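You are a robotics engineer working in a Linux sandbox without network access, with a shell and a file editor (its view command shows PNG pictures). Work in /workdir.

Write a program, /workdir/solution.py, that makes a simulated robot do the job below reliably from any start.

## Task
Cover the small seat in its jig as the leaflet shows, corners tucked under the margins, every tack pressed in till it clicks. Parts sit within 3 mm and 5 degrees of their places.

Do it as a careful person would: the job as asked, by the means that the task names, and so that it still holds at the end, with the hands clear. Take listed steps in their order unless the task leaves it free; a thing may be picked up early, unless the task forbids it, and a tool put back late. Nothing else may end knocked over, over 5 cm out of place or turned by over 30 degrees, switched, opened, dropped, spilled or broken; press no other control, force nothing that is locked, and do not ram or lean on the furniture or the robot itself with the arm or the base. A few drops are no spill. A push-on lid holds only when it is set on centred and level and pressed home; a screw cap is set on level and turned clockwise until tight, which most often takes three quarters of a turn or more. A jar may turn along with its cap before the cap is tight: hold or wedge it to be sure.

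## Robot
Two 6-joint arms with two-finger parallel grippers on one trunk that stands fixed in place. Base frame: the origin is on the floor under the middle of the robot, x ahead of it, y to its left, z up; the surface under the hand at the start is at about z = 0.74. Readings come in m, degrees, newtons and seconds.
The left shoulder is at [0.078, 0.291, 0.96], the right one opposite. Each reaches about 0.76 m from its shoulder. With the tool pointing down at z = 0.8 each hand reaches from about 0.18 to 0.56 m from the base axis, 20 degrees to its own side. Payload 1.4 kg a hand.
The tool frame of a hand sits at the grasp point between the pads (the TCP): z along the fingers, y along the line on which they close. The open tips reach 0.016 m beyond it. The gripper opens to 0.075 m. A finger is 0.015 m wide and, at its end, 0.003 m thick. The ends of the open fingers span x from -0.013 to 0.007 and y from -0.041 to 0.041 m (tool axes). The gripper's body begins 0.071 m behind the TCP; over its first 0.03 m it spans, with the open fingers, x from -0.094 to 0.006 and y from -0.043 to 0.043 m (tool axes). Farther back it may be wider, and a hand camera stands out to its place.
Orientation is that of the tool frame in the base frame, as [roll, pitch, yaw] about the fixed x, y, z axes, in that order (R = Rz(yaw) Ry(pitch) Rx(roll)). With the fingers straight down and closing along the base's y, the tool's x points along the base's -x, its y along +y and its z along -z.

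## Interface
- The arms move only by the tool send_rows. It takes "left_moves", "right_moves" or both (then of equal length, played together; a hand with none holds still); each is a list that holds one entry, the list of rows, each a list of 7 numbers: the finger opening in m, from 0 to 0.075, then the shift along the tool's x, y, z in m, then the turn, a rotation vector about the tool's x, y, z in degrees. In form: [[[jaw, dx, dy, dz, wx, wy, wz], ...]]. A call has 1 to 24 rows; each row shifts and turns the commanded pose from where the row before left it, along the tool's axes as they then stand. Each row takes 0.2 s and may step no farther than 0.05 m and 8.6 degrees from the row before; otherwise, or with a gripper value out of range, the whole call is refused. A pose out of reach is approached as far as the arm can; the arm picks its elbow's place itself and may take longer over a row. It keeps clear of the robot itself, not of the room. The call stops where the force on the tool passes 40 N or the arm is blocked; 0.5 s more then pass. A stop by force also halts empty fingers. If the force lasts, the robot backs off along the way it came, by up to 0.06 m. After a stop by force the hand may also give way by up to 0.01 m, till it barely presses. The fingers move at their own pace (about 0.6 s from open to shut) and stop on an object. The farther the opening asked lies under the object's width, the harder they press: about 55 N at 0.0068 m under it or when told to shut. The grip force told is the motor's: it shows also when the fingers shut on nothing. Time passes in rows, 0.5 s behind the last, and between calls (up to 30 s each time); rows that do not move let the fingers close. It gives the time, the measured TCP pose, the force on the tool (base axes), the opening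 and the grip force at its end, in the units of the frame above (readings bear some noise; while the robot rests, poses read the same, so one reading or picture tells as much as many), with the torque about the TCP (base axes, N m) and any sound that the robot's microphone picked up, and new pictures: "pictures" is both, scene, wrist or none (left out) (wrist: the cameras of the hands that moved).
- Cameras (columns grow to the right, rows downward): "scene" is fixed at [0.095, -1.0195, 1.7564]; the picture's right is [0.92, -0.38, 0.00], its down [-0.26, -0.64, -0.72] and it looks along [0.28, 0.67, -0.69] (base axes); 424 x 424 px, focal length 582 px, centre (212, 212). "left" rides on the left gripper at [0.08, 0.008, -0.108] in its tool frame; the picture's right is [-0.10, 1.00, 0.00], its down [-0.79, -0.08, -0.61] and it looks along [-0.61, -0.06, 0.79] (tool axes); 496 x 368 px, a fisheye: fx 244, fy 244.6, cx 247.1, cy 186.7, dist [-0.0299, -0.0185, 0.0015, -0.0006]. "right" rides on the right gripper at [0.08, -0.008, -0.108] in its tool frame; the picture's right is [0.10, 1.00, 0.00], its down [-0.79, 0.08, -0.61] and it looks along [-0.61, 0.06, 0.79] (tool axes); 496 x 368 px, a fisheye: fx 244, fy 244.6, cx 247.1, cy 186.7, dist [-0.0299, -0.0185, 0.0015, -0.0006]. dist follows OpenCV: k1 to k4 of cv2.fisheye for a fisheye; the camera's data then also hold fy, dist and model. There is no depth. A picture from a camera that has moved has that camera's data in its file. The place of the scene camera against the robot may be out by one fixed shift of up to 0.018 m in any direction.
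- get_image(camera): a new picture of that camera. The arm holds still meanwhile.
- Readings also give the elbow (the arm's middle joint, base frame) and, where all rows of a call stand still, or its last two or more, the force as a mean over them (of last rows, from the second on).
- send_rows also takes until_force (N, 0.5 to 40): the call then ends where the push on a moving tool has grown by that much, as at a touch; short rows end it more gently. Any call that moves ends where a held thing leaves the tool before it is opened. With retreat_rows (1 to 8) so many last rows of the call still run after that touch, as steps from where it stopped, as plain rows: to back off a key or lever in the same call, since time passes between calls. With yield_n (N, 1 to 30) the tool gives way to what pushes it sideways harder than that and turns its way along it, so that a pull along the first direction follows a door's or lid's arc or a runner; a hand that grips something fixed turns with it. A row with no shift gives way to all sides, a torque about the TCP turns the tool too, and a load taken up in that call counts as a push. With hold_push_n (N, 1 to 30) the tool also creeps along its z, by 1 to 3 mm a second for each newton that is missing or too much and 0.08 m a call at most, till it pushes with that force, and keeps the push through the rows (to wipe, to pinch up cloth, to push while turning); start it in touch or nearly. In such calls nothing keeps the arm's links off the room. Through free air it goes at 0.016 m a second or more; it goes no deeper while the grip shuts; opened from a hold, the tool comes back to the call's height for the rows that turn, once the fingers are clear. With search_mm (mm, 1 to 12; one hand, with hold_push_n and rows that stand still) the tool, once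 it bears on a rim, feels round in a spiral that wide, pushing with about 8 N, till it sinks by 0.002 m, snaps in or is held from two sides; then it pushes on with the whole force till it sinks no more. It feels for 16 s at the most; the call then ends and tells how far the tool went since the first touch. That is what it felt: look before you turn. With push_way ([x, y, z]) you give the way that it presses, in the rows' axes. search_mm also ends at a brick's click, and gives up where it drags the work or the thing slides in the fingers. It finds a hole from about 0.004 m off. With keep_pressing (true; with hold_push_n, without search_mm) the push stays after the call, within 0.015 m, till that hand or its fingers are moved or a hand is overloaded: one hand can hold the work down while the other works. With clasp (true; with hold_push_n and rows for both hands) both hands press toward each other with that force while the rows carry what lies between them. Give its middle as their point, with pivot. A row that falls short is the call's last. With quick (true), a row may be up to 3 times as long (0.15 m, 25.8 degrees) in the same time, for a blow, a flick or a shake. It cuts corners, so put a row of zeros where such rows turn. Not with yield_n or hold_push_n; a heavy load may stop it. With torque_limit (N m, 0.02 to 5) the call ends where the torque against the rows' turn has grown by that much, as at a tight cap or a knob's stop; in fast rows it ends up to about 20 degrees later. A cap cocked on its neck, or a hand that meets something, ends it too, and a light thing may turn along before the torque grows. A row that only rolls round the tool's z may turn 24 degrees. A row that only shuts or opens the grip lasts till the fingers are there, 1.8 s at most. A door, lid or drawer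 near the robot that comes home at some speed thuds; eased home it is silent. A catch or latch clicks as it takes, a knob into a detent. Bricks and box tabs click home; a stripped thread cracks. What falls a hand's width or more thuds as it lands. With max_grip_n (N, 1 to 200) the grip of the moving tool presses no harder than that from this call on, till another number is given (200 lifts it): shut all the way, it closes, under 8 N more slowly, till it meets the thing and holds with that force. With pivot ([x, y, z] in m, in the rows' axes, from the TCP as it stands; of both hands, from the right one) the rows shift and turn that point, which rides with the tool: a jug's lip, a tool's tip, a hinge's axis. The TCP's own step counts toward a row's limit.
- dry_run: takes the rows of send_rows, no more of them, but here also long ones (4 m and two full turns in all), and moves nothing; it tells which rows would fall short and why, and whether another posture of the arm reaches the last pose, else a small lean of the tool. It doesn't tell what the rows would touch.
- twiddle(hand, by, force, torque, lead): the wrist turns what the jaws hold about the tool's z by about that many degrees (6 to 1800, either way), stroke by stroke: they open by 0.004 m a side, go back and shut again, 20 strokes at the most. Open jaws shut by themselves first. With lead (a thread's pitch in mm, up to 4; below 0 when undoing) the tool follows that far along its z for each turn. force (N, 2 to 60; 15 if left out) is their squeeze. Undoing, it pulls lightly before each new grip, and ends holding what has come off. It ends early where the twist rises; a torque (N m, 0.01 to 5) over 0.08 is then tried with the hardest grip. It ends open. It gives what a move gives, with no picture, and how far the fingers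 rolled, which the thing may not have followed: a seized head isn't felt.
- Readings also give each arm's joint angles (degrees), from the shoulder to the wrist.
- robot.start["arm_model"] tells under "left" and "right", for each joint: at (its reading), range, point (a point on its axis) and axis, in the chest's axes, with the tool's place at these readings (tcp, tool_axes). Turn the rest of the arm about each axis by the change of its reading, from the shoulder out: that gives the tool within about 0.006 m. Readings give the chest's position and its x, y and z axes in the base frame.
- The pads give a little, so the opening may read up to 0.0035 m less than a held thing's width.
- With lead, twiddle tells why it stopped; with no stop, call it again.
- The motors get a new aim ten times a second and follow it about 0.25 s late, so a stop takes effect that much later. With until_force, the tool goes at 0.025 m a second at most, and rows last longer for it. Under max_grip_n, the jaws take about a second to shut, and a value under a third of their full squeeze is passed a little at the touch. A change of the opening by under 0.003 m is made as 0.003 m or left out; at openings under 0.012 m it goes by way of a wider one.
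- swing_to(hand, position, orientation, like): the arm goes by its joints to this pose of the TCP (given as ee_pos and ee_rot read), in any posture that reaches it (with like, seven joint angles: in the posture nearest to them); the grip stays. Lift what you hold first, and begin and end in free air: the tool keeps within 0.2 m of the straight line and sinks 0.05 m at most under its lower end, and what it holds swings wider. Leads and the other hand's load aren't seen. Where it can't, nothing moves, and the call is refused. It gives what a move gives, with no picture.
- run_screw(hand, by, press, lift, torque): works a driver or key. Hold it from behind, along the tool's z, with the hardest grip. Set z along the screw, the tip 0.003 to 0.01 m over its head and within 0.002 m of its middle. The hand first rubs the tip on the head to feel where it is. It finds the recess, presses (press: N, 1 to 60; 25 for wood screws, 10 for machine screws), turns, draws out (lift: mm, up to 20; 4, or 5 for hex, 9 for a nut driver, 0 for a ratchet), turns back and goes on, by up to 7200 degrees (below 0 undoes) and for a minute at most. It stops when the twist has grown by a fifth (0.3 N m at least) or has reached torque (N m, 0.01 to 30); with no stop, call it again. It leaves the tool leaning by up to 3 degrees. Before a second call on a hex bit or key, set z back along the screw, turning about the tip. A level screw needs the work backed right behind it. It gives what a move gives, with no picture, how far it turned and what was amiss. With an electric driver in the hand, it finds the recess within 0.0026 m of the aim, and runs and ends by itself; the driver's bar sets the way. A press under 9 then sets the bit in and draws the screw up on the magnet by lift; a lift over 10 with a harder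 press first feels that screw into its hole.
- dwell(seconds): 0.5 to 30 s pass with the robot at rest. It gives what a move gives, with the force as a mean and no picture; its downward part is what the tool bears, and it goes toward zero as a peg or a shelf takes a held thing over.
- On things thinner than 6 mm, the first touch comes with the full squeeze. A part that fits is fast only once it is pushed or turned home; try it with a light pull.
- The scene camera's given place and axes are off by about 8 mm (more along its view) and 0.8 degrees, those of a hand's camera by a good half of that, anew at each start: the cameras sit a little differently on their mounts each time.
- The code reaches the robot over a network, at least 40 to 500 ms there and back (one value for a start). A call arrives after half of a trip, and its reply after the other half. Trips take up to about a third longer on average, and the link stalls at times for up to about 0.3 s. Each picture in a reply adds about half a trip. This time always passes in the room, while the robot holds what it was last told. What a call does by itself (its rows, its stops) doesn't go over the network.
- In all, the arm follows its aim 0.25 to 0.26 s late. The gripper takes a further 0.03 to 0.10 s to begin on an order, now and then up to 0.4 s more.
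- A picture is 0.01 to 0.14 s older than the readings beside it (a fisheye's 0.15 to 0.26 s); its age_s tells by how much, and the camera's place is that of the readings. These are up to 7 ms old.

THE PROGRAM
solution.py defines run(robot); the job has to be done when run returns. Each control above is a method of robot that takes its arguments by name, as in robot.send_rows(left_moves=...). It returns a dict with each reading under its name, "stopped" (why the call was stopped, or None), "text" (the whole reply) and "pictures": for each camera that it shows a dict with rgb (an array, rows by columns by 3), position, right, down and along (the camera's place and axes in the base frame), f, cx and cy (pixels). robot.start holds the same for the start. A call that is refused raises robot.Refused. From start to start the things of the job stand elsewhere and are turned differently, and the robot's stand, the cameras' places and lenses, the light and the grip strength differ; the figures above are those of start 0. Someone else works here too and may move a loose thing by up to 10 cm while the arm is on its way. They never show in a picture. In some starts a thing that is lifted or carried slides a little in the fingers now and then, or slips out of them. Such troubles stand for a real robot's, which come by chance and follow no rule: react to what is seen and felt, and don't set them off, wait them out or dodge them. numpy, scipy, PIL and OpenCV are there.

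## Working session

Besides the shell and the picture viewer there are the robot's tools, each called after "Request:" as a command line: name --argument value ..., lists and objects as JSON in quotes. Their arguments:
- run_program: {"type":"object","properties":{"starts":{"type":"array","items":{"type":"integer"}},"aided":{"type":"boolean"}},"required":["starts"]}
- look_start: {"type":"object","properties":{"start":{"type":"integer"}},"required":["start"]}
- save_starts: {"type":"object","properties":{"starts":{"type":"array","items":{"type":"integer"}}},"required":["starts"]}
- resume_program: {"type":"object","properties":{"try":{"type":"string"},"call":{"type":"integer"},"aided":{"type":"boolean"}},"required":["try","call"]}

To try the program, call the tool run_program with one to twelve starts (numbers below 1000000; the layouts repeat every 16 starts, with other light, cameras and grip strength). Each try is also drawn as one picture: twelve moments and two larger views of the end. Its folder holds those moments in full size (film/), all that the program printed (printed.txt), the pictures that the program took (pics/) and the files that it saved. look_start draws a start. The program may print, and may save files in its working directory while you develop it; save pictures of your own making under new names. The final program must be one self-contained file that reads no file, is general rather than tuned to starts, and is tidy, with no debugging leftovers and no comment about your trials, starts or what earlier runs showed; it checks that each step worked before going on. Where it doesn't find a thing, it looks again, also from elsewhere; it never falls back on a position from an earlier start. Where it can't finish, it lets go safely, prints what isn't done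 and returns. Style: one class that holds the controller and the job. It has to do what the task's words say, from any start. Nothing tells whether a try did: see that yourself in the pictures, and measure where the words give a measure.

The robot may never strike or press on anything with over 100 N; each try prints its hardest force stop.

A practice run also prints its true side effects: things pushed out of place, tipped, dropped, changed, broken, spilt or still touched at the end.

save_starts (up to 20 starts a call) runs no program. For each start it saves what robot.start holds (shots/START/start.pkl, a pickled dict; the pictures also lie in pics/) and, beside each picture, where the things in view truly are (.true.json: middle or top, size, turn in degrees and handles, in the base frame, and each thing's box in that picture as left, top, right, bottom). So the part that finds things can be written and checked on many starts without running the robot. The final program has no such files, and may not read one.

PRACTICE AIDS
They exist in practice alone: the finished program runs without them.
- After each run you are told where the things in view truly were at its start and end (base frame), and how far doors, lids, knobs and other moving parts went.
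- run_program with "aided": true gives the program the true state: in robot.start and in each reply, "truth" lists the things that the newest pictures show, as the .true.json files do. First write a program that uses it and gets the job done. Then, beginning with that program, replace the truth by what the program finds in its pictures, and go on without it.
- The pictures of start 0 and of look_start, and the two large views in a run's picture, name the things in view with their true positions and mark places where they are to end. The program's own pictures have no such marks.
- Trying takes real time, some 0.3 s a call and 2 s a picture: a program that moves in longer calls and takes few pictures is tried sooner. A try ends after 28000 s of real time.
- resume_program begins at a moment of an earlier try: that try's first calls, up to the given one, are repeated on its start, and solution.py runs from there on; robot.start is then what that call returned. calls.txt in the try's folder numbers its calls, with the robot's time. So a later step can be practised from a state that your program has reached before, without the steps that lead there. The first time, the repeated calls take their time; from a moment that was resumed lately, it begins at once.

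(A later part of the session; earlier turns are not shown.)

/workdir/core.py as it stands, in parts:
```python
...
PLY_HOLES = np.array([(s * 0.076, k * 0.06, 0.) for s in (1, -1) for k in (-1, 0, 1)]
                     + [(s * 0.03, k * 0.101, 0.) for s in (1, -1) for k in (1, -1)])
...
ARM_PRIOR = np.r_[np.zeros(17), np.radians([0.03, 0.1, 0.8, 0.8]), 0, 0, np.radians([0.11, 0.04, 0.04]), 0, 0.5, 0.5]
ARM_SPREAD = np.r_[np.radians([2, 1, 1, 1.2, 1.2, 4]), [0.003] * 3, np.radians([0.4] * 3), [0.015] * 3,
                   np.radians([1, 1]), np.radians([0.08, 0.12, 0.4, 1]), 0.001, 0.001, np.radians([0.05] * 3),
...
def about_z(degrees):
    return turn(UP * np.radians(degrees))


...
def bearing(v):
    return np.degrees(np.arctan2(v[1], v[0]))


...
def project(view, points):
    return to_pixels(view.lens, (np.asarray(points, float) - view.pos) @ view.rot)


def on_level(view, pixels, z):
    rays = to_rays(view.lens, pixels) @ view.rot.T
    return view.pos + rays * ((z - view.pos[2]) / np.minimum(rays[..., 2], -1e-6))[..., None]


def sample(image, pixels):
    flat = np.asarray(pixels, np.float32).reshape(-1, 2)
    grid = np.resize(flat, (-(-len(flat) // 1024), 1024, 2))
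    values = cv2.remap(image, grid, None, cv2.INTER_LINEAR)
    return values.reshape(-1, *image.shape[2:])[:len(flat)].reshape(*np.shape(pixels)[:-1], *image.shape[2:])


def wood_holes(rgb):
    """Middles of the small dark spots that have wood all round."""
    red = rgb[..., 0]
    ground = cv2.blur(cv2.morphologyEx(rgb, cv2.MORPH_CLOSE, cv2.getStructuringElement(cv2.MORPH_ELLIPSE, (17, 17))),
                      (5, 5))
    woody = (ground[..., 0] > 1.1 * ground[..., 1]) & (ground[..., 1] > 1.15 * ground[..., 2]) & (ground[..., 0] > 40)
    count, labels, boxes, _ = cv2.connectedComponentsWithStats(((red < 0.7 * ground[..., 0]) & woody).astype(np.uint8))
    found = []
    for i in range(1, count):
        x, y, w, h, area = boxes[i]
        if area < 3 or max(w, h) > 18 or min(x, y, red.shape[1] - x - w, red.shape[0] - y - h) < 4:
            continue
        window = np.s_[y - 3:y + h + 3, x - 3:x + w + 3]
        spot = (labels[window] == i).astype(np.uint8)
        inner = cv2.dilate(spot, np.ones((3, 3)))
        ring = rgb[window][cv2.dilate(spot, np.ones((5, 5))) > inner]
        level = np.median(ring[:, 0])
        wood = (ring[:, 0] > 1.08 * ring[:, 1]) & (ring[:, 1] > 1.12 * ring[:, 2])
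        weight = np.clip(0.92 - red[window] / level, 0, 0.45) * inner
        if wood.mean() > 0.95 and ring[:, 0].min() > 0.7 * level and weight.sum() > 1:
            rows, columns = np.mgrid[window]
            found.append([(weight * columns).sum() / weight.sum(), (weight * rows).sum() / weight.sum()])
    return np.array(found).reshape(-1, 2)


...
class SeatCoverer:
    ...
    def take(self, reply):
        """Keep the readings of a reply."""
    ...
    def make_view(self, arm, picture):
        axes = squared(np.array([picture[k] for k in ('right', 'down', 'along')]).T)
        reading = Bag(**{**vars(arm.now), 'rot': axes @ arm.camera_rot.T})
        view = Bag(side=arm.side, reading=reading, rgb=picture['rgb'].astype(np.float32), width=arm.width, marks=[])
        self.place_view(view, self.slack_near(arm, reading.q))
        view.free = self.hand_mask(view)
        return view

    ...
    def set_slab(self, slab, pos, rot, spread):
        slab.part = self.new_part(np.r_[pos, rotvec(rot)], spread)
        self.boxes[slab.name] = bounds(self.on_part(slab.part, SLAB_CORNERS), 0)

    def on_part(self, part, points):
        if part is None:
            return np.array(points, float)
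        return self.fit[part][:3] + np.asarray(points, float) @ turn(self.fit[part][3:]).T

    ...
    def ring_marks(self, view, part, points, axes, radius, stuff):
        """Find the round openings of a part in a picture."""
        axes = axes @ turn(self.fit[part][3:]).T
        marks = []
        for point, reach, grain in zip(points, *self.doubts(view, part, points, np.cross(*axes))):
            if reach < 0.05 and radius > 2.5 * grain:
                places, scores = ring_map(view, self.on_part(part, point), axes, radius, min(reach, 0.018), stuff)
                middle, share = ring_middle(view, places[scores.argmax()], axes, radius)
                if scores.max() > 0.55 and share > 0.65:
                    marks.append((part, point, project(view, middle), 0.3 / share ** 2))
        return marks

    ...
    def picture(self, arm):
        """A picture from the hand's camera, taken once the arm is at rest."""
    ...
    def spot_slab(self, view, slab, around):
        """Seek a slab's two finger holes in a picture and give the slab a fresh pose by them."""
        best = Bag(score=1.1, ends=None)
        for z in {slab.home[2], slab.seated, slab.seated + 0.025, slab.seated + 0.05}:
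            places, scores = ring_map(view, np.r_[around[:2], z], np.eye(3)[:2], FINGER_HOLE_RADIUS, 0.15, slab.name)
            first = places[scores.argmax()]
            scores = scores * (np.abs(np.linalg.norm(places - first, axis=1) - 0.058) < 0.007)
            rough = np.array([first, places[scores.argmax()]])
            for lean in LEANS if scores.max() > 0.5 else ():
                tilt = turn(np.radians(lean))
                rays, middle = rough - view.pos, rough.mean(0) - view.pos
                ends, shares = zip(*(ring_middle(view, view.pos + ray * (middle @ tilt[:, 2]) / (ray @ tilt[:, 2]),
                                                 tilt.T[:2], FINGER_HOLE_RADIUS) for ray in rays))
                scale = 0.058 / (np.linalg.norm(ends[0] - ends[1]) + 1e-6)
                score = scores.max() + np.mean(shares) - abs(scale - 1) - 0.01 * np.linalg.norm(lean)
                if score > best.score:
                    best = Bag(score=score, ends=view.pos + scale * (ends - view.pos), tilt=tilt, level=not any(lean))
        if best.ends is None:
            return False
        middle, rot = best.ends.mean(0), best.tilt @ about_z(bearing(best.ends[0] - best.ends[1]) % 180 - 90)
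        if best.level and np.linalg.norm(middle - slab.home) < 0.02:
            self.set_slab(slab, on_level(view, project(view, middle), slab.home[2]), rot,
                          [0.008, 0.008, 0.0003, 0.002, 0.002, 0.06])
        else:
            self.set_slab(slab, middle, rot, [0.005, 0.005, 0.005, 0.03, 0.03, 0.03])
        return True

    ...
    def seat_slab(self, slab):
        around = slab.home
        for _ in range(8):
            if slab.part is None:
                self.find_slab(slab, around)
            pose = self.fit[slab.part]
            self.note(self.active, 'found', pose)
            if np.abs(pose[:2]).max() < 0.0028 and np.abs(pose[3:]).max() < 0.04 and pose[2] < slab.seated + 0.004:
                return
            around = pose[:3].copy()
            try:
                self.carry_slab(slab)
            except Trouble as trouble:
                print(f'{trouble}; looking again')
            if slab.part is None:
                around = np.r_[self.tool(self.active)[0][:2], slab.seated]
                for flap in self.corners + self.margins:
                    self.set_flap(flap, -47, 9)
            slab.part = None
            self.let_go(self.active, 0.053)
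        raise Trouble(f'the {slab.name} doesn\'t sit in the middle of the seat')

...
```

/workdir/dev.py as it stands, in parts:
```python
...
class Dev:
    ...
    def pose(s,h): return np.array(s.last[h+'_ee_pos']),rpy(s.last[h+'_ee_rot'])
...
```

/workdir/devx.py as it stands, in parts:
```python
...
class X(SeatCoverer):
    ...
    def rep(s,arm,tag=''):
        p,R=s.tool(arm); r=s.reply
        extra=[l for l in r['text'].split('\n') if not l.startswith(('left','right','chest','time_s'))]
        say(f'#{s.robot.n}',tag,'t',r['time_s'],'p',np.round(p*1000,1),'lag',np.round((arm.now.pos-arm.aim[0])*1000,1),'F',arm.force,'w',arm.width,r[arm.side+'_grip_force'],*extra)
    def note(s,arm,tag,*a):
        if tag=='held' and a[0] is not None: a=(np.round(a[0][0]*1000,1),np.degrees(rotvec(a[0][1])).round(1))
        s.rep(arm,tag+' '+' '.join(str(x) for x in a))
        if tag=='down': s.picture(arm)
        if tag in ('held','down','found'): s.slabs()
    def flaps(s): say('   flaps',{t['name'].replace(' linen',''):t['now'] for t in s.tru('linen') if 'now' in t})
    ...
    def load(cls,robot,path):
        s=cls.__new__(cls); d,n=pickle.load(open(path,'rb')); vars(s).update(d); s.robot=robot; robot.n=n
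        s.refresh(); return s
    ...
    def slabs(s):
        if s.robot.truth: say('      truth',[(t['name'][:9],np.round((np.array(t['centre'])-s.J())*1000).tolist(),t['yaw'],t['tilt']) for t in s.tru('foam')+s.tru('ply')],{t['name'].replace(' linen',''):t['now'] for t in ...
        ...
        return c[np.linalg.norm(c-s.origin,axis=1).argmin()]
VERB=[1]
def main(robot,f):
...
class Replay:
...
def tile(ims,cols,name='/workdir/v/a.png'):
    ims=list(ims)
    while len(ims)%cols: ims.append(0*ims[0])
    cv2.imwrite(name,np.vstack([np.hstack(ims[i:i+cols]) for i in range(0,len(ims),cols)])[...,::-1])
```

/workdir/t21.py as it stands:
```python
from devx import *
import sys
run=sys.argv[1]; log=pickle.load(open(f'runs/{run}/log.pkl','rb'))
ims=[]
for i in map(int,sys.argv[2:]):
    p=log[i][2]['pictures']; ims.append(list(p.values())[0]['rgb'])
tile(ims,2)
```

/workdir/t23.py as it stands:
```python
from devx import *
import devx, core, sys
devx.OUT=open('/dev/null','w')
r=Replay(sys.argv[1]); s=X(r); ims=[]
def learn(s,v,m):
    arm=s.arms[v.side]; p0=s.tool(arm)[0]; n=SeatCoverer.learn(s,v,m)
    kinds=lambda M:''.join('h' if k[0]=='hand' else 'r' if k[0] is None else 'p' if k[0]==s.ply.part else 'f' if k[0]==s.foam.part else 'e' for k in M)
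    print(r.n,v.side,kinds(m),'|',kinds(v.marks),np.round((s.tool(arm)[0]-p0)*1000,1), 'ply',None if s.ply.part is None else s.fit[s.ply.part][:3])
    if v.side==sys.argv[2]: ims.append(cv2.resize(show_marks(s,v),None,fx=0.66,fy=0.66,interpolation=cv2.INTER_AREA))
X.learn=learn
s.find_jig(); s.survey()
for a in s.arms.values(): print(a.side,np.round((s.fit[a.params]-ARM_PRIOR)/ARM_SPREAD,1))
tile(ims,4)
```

View /workdir/v/a.png

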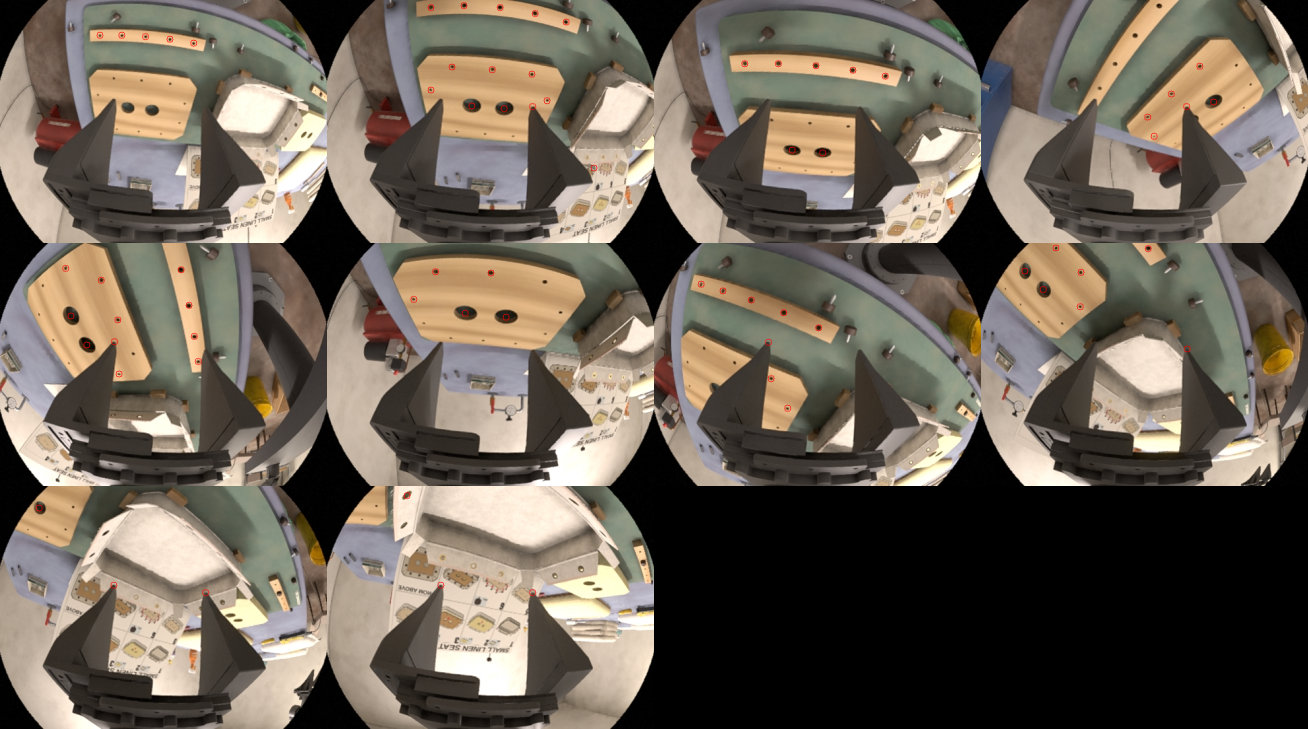

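```bash
cd /workdir && python3 - <<'EOF'
s=open('core.py').read()
s=s.replace("""tilt=tilt, level=not any(lean))""","""tilt=tilt)""")
s=s.replace("""        middle, rot = best.ends.mean(0), best.tilt @ about_z(bearing(best.ends[0] - best.ends[1]) % 180 - 90)
        if best.level and np.linalg.norm(middle - slab.home) < 0.02:
            self.set_slab(slab, on_level(view, project(view, middle), slab.home[2]), rot,
                          [0.008, 0.008, 0.0003, 0.002, 0.002, 0.06])
        else:
            self.set_slab(slab, middle, rot, [0.005, 0.005, 0.005, 0.03, 0.03, 0.03])
""","""        middle, rot = best.ends.mean(0), about_z(bearing(best.ends[0] - best.ends[1]) % 180 - 90)
        on_battens = on_level(view, project(view, middle), slab.home[2])
        if np.linalg.norm(on_battens - slab.home) < 0.03 and abs(middle[2] - slab.home[2]) < 0.04:
            self.set_slab(slab, on_battens, rot, [0.015, 0.015, 0.0003, 0.002, 0.002, 0.06])
        else:
            self.set_slab(slab, middle, best.tilt @ rot, [0.02, 0.02, 0.02, 0.03, 0.03, 0.06])
""")
s=s.replace("""pose[2] < slab.seated + 0.004:
                return""","""pose[2] < slab.seated + 0.004:
                self.boxes.pop(slab.name)
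                return""")
s=s.replace("level = np.median(ring[:, 0])","level = np.median(ring[:, 0]) + 1e-6")
s=s.replace("""            around = pose[:3].copy()
""","""            around = pose[:3].copy()
""")
open('core.py','w').write(s)
d=open('devx.py').read()
d=d.replace("""        s.rep(arm,tag+' '+' '.join(str(x) for x in a))
        if tag=='down': s.picture(arm)
        if tag in ('held','down','found'): s.slabs()""","""        if tag in QUIET: return
        s.rep(arm,tag+' '+' '.join(str(x) for x in a))
        if tag in ('found',): s.slabs()""").replace("VERB=[1]","VERB=[1]; QUIET={'held','entry','down','corner','pressed','fold'}")
open('devx.py','w').write(d)
EOF
for k in 2 6; do python3 t23.py 025_start$k right | tail -n 13 | cut -c1-150; done
```

```text
8 left rrrr | rrrr [-1.  -4.8 11.4] ply None
8 right rrrrr | rrrrr [ 1.3 -1.9 -6.6] ply None
10 right hhrrrrrpppee | hrrrrrpppe [-17.5  -4.    3.4] ply [ 0.0249 -0.3051  0.0169]
23 right hpppppeee | hpppppeee [0.1 0.  0.6] ply [ 0.0252 -0.305   0.0172]
25 right hhpppeeeeeee | hhpppeeeeeee [-0.   0.5  0.3] ply [ 0.0252 -0.305   0.0171]
28 left hhee | hhee [0.9 0.2 8.3] ply [ 0.0252 -0.305   0.0171]
30 left rrrrr | rrrrr [ 1.2 -0.4 -0.6] ply [ 0.0252 -0.305   0.0171]
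32 left hrrrrr | hrrrrr [ 0.3 -0.5  0.1] ply [ 0.0252 -0.305   0.0171]
34 left hrrr | hrrr [-0.1  0.8 -0.1] ply [ 0.0252 -0.305   0.0171]
36 left hhe | hhe [0.4 0.2 0.5] ply [ 0.0252 -0.305   0.0171]
38 left hrrrrree | hrrrrree [0.7 0.1 0.7] ply [ 0.0252 -0.305   0.0171]
40 left r | r [-1.1  0.1 -0.1] ply [ 0.0252 -0.305   0.0171]
42 left hheee | hheee [ 0.9 -0.4  0.3] ply [ 0.0252 -0.305   0.0171]
44 left heeeee | heeeee [ 0.  -0.3 -0.2] ply [ 0.0252 -0.305   0.0171]
left [ 0.   0.1 -0.   1.   0.6  0.6 -0.8  0.3  3.2 -0.7  0.1  0.5 -0.   0.   0.1 -0.1 -0.6  0.2  0.3 -0.4  0.8  0.4  0.3 -0.3  0.5 -0.5 -0.6  0.2  0.1
right [-0.3 -0.1  0.4  1.  -1.5 -0.2  0.4 -0.2  0.5 -1.2 -0.2  0.1  0.  -0.  -0.1  0.  -1.1  0.1 -0.1 -0.2  1.1  0.5  1.  -0.1  0.3 -0.8  0.6 -0.2  1.Traceback (most recent call last):
  File "/workdir/t23.py", line 11, in <module>
    s.find_jig(); s.survey()
                  ~~~~~~~~^^
  File "/workdir/core.py", line 1067, in survey
    self.use(arm)
    ~~~~~~~~^^^^^
  File "/workdir/core.py", line 1027, in use
    self.park(self.active)
    ~~~~~~~~~^^^^^^^^^^^^^
  File "/workdir/core.py", line 1022, in park
    self.travel(arm, self.heading.T @ ([0.24, side * 0.5, 1.0] - self.origin), self.heading.T @ attitude(side * 45))
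    ~~~~~~~~~~~^^^^^^^^^^^^^^^^^^^^^^^^^^^^^^^^^^^^^^^^^^^^^^^^^^^^^^^^^^^^^^^^^^^^^^^^^^^^^^^^^^^^^^^^^^^^^^^^^^^^^
  File "/workdir/core.py", line 982, in travel
    goal = self.goal(arm, pos, rot)
  File "/workdir/core.py", line 503, in goal
    raise Trouble(f'a place is out of the {arm.side} arm\'s reach')
core.Trouble: a place is out of the right arm's reach
```

```bash
cd /workdir && cat >> devx.py <<'EOF'

class P(X):
    "plays only the pictures of a logged run back"
    def travel(s,*a,**k): pass
    def send(s,*a,**k): return s.reply
    def picture(s,arm):
        r=s.robot
        while True:
            r.i+=1; r.n=r.i; name,k,rep=r.log[r.i]; s.take(rep); r.truth=rep.get('truth',r.truth)
            nxt=r.log[r.i+1] if r.i+1<len(r.log) else None
            if rep.get('pictures') and not (nxt and nxt[1].get('pictures')): break
        side=list(rep['pictures'])[0]
        return s.make_view(s.arms[side],rep['pictures'][side])
EOF
sed -i 's/s=X(r)/s=P(r)/; s/^X.learn=learn/P.learn=learn/' t23.py; python3 t23.py 025_start2 right | cut -c1-150
```

```text
7 left rrrr | rrrr [-1.  -4.8 11.4] ply None
7 right rrrrr | rrrrr [ 1.6 -1.8 -6.5] ply None
10 right hhrrrrrpppee | hrrrrrpppe [-17.5  -4.    3.4] ply [ 0.0249 -0.3051  0.0169]
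12 right rrrrrppppp | rrrrrppppp [-2.2  0.2  1. ] ply [ 0.0251 -0.3053  0.0171]
14 right hrrrrppppppppp | hrrrrppppppppp [-5.6 -4.4  8.6] ply [ 0.0251 -0.3052  0.017 ]
16 right hrrrrppppppppppp | hrrrrppppppppppp [-0.9 -0.5  2.2] ply [ 0.0252 -0.3051  0.017 ]
18 right pppppppppppp | pppppppppppp [ 0.2 -1.5  0.1] ply [ 0.0251 -0.3051  0.017 ]
20 right hrrrrrpppppppe | hrrrrrpppppppe [0.4 0.5 0.2] ply [ 0.0252 -0.3052  0.017 ]
22 right hrppppppppp | hrppppppppp [-0.1  0.2  0.1] ply [ 0.0251 -0.3052  0.017 ]
24 right hhpppppee | hhpppppee [ 0.3 -0.1  0.3] ply [ 0.0251 -0.3051  0.017 ]
26 right hheeeeee | hheeeeee [-0.3  0.4  0. ] ply [ 0.0251 -0.3051  0.017 ]
29 left hhe | hhe [ 1.6  0.3 -4. ] ply [ 0.0251 -0.3051  0.017 ]
31 left rrrre | rrrre [ 3.4 -1.7  0.1] ply [ 0.0251 -0.3051  0.017 ]
33 left hrrrr | hrrrr [ 1.3 -0.5 -0.8] ply [ 0.0251 -0.3051  0.017 ]
35 left hrr | hrr [-0.1  1.3 -0.5] ply [ 0.0251 -0.3051  0.017 ]
37 left hhe | hhe [0.1 0.1 0.5] ply [ 0.0251 -0.3051  0.017 ]
39 left hrrrr | hrrrr [ 0.7  0.4 -0. ] ply [ 0.0251 -0.3051  0.017 ]
41 left r | r [-0.8  0.8 -0.4] ply [ 0.0251 -0.3051  0.017 ]
43 left hhpeee | hhpeee [-0.1 -0.2 -0.2] ply [ 0.0251 -0.3051  0.017 ]
45 left hpeeee | hpeeee [ 0.1 -0.8  0.6] ply [ 0.0251 -0.3051  0.017 ]
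left [-0.8  0.1  0.1  0.5  1.4 -0.2  1.  -0.5 -1.7  0.3  1.   0.   0.  -0.1  0.  -0.1 -1.2  0.3  0.   0.   1.1  0.2  0.1 -0.6  0.4 -0.7 -0.4  0.2  0.1
right [ 1.  -0.4 -0.4 -2.9 -0.2 -0.6 -2.8  1.4  3.2  0.1 -0.2  0.3 -0.   0.1 -0.   0.  -0.7  0.3 -0.4 -0.2  1.   0.1  0.1 -0.3  0.  -1.   0.3  0.1  1.
```

```bash
cd /workdir && python3 - <<'EOF'
s=open('core.py').read()
s=s.replace("if reach < 0.05 and radius > 2.5 * grain:","if reach < 9 * radius and radius > 2.5 * grain:")
s=s.replace("ARM_SPREAD = np.r_[np.radians([2, 1, 1, 1.2, 1.2, 4]), [0.003] * 3, np.radians([0.4] * 3), [0.015] * 3,","ARM_SPREAD = np.r_[np.radians([2, 1, 1, 1.5, 1.5, 4]), 0.005, 0.003, 0.006, np.radians([0.4] * 3), [0.015] * 3,")
open('core.py','w').write(s)
EOF
python3 t23.py 025_start2 right | tail -n 11| cut -c1-120; python3 t21.py 025_start0 146 144; grep CHECK runs/025_start[01]/out.txt
```

```text
29 left hhffe | hhffe [ 1.5  0.3 -3.4] ply [ 0.0251 -0.3051  0.017 ]
31 left rrrre | rrrre [ 3.4 -1.4  0. ] ply [ 0.0251 -0.3051  0.017 ]
33 left hrrrrf | hrrrrf [ 1.2 -0.3 -0.7] ply [ 0.0251 -0.3051  0.0171]
35 left hrrff | hrrff [ 0.   1.1 -0.4] ply [ 0.0251 -0.3051  0.0171]
37 left hhffe | hhffe [ 0.3 -0.1  0.2] ply [ 0.0251 -0.3051  0.0171]
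39 left hrrrr | hrrrr [ 0.8  0.3 -0.2] ply [ 0.0251 -0.3051  0.017 ]
41 left rff | rff [-0.5  0.9 -0.4] ply [ 0.0251 -0.3051  0.017 ]
43 left hhfpeee | hhfpeee [-0.  -0.3 -0.2] ply [ 0.0251 -0.3051  0.0171]
45 left hpeeee | hpeeee [ 0.1 -0.6  0.5] ply [ 0.0251 -0.3051  0.017 ]
left [-0.8  0.2  0.2  0.4  1.1 -0.2  0.6 -0.4 -0.9  0.3  1.   0.1 -0.  -0.1 -0.  -0.1 -1.2  0.2 -0.1 -0.   1.1  0.2  0.1
right [ 1.  -0.4 -0.4 -2.4 -0.2 -0.6 -1.7  1.4  1.6  0.  -0.2  0.2 -0.   0.1  0.   0.  -0.7  0.3 -0.3 -0.3  1.1  0.1  0.
runs/025_start0/out.txt:CHECKPOINT surveyed 44
runs/025_start0/out.txt:CHECKPOINT ply 87
runs/025_start0/out.txt:CHECKPOINT folded 146
runs/025_start1/out.txt:CHECKPOINT surveyed 44
runs/025_start1/out.txt:CHECKPOINT ply 92
runs/025_start1/out.txt:CHECKPOINT folded 148
```

View /workdir/runs/025_start0/film.png

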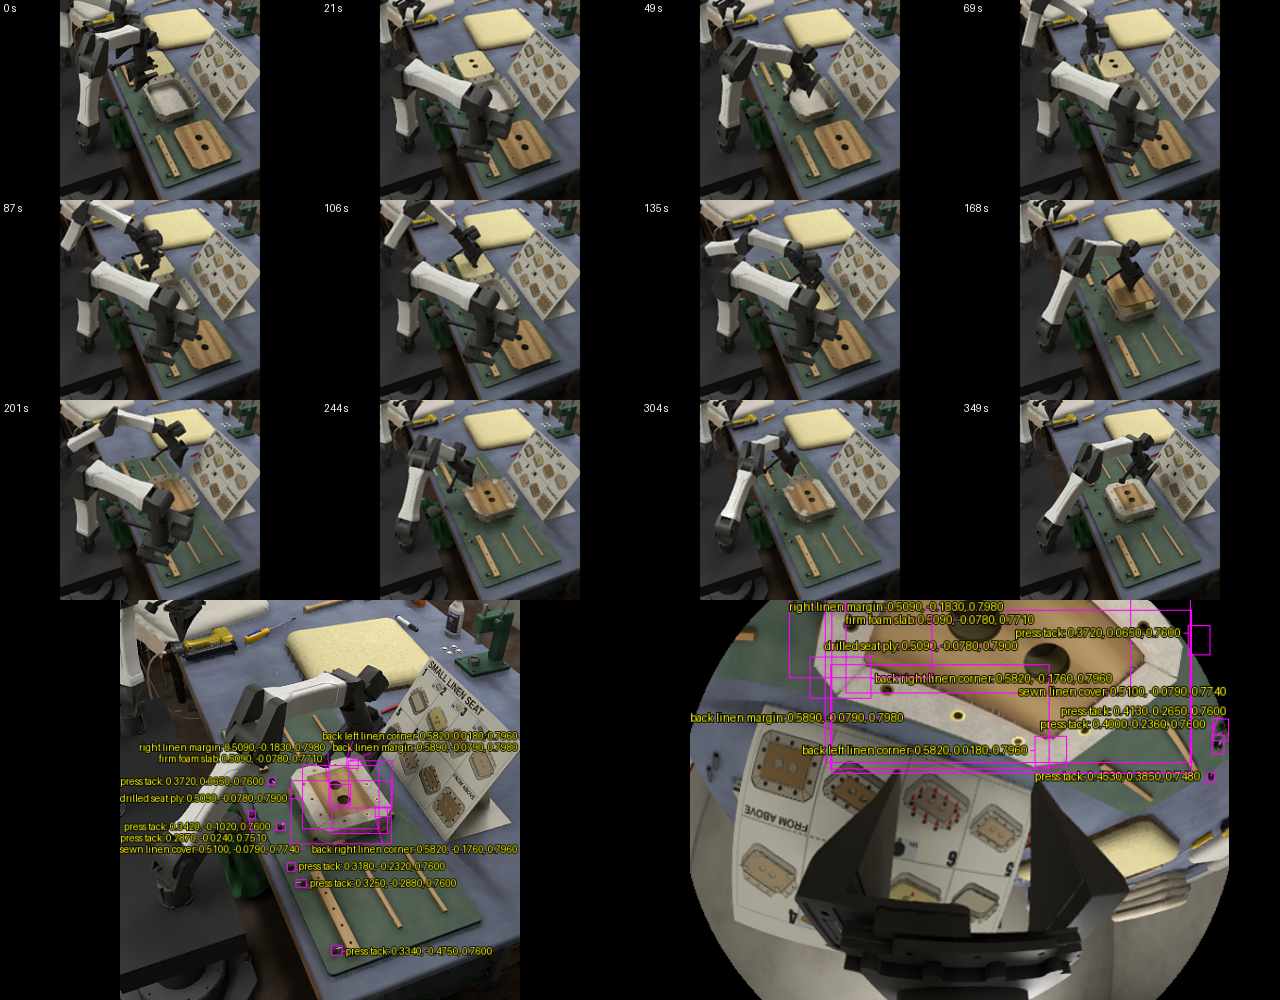

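```bash
cd /workdir && cat > t24.py <<'EOF'
from devx import *
import devx
devx.OUT=open('/dev/null','w')
r=Replay('025_start0'); s=P.load(r,'runs/025_start0/folded.pkl'); ims=[]
print(s.fit[s.ply.part]); 
for f in s.margins: print(f.name,s.fit[f.part],np.round(s.on_part(f.part,f.eyelets)*1000,1).tolist())
idx=[i for i,(n,k,rep) in enumerate(r.log) if k.get('pictures')]
for i in [87,idx[-3],idx[-2],idx[-1]]:
    r.i=i-1; v=s.picture(None); z=0.043 if i==87 else 0.046; row=[]
    for h in s.on_part(s.ply.part,PLY_HOLES):
        g=np.mgrid[-0.01:0.01:0.00015625,-0.01:0.01:0.00015625].transpose(1,2,0)
        pts=np.r_[h[:2],z]-np.dstack([g,0*g[...,0]])
        im=sample(v.rgb,project(v,pts)); im=(255*(im/255)**0.7).astype(np.uint8).copy(); cv2.circle(im,(64,64),19,(255,0,0),1); ims.append(im)
tile(ims,10)
EOF
python3 t24.py
```

```text
[-0.0011  0.0011  0.0434 -0.0005  0.0033 -0.0003]
back margin [ 0.0965 -0.      0.0459 -0.     -1.6265  0.    ] [[76.0, -60.0, 44.8], [76.0, -0.0, 44.8], [76.0, 60.0, 44.8]]
left margin [-0.0002  0.1217  0.0461  1.5705  0.     -0.    ] [[29.8, 101.2, 46.1], [-30.2, 101.2, 46.1]]
right margin [-0.0001 -0.1213  0.0459 -1.6125 -0.      0.    ] [[29.9, -100.8, 45.1], [-30.1, -100.8, 45.1]]
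front margin [-0.0967  0.0004  0.0461  0.      1.5603  0.    ] [[-76.2, -59.6, 46.3], [-76.2, 0.4, 46.3], [-76.2, 60.4, 46.3]]
```

View /workdir/v/a.png

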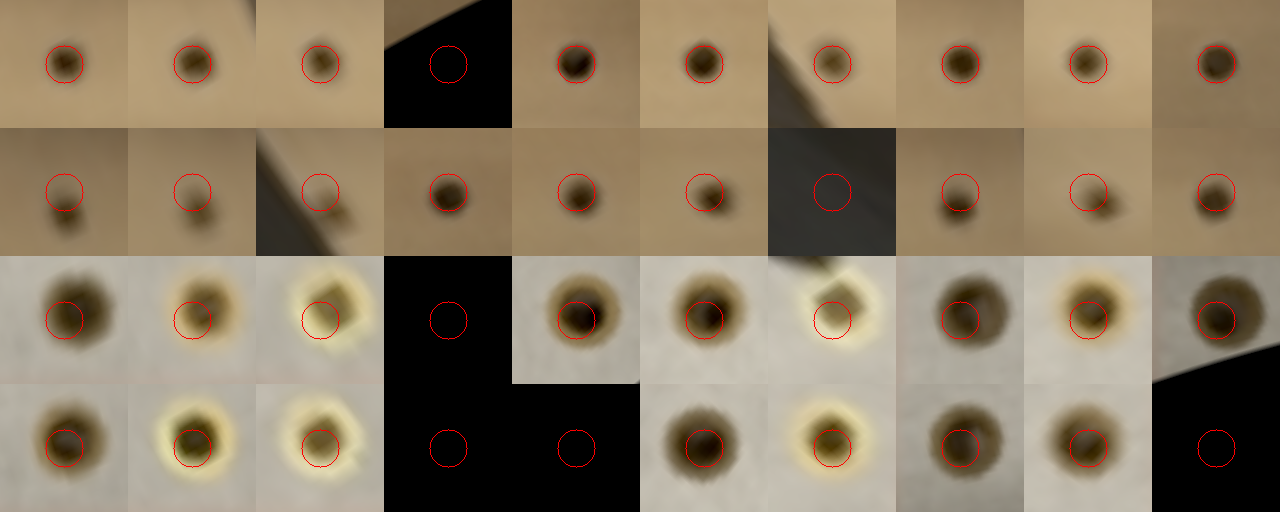

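```bash
cd /workdir && ls shots | tr '\n' ' '; ls shots/0 shots/0/pics; python3 - <<'EOF'
import json,glob,numpy as np
JJ={0:(0.51,-0.08),15:(0.51,-0.08),1:(0.56,-0.03),13:(0.56,-0.03),2:(0.51,-0.03),5:(0.51,-0.03),9:(0.51,-0.03),11:(0.51,-0.03),3:(0.51,-0.13),12:(0.51,-0.13),4:(0.51,-0.18),6:(0.46,-0.03),7:(0.46,-0.08),8:(0.46,-0.08),10:(0.46,-0.08),14:(0.46,0.02)}
import pickle
allT={}
for k in range(16):
    T=[]
    for f in glob.glob(f'shots/{k}/pics/*.true.json'):
        d=json.load(open(f)); d=d if isinstance(d,list) else d.get('things',d)
        for t in d:
            if 'tack' in t['name'] and not any(np.allclose(t['centre'],u['centre'],atol=2e-3) for u in T): T.append(t)
    if k==0: print(T[0])
    allT[k]=[(np.array(t['centre'])-[*JJ[k],0.752],t['yaw'],t.get('tilt')) for t in T]
    print(k,len(T),[(int(c[0]*1000),int(c[1]*1000),int(round(c[2]*1000)),y,ti) for c,y,ti in allT[k] if abs(ti-90)>3 or not(abs(c[2]-0.008)<0.0011 or abs(c[2]+0.004)<0.0011)])
pickle.dump(allT,open('alltacks.pkl','wb'))
A=np.array([c for k in allT for c,_,_ in allT[k]]); print(A.min(0),A.max(0))
EOF
```

```text
0 1 10 11 12 13 14 15 2 3 4 5 6 7 8 9 shots/0:
pics
start.pkl

shots/0/pics:
000_left.json
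000_left.png
000_left.true.json
000_right.json
000_right.png
000_right.true.json
000_scene.json
000_scene.png
000_scene.true.json
{'name': 'press tack', 'centre': [0.369, 0.065, 0.76], 'size': [0.016, 0.016, 0.022], 'yaw': 102.0, 'tilt': 91, 'foot_top_z': [0.752, 0.768]}
0 10 [(-223, 56, -1, 170.0, 180)]
1 10 []
2 10 [(-220, 145, -2, -173.0, 107), (-144, 260, 14, -10.0, 0)]
3 10 [(-155, 460, -1, 99.0, 180), (-230, -274, -1, -179.0, 180)]
4 10 [(-221, 264, -2, -172.0, 103), (-225, -315, -1, 137.0, 180)]
5 10 [(-220, -164, -1, 136.0, 180)]
6 10 []
7 10 []
8 10 []
9 10 []
10 10 [(-226, -136, -1, 177.0, 180)]
11 10 []
12 10 []
13 10 []
14 10 []
15 10 []
[-0.231 -0.474 -0.004] [-0.048  0.524  0.014]
```

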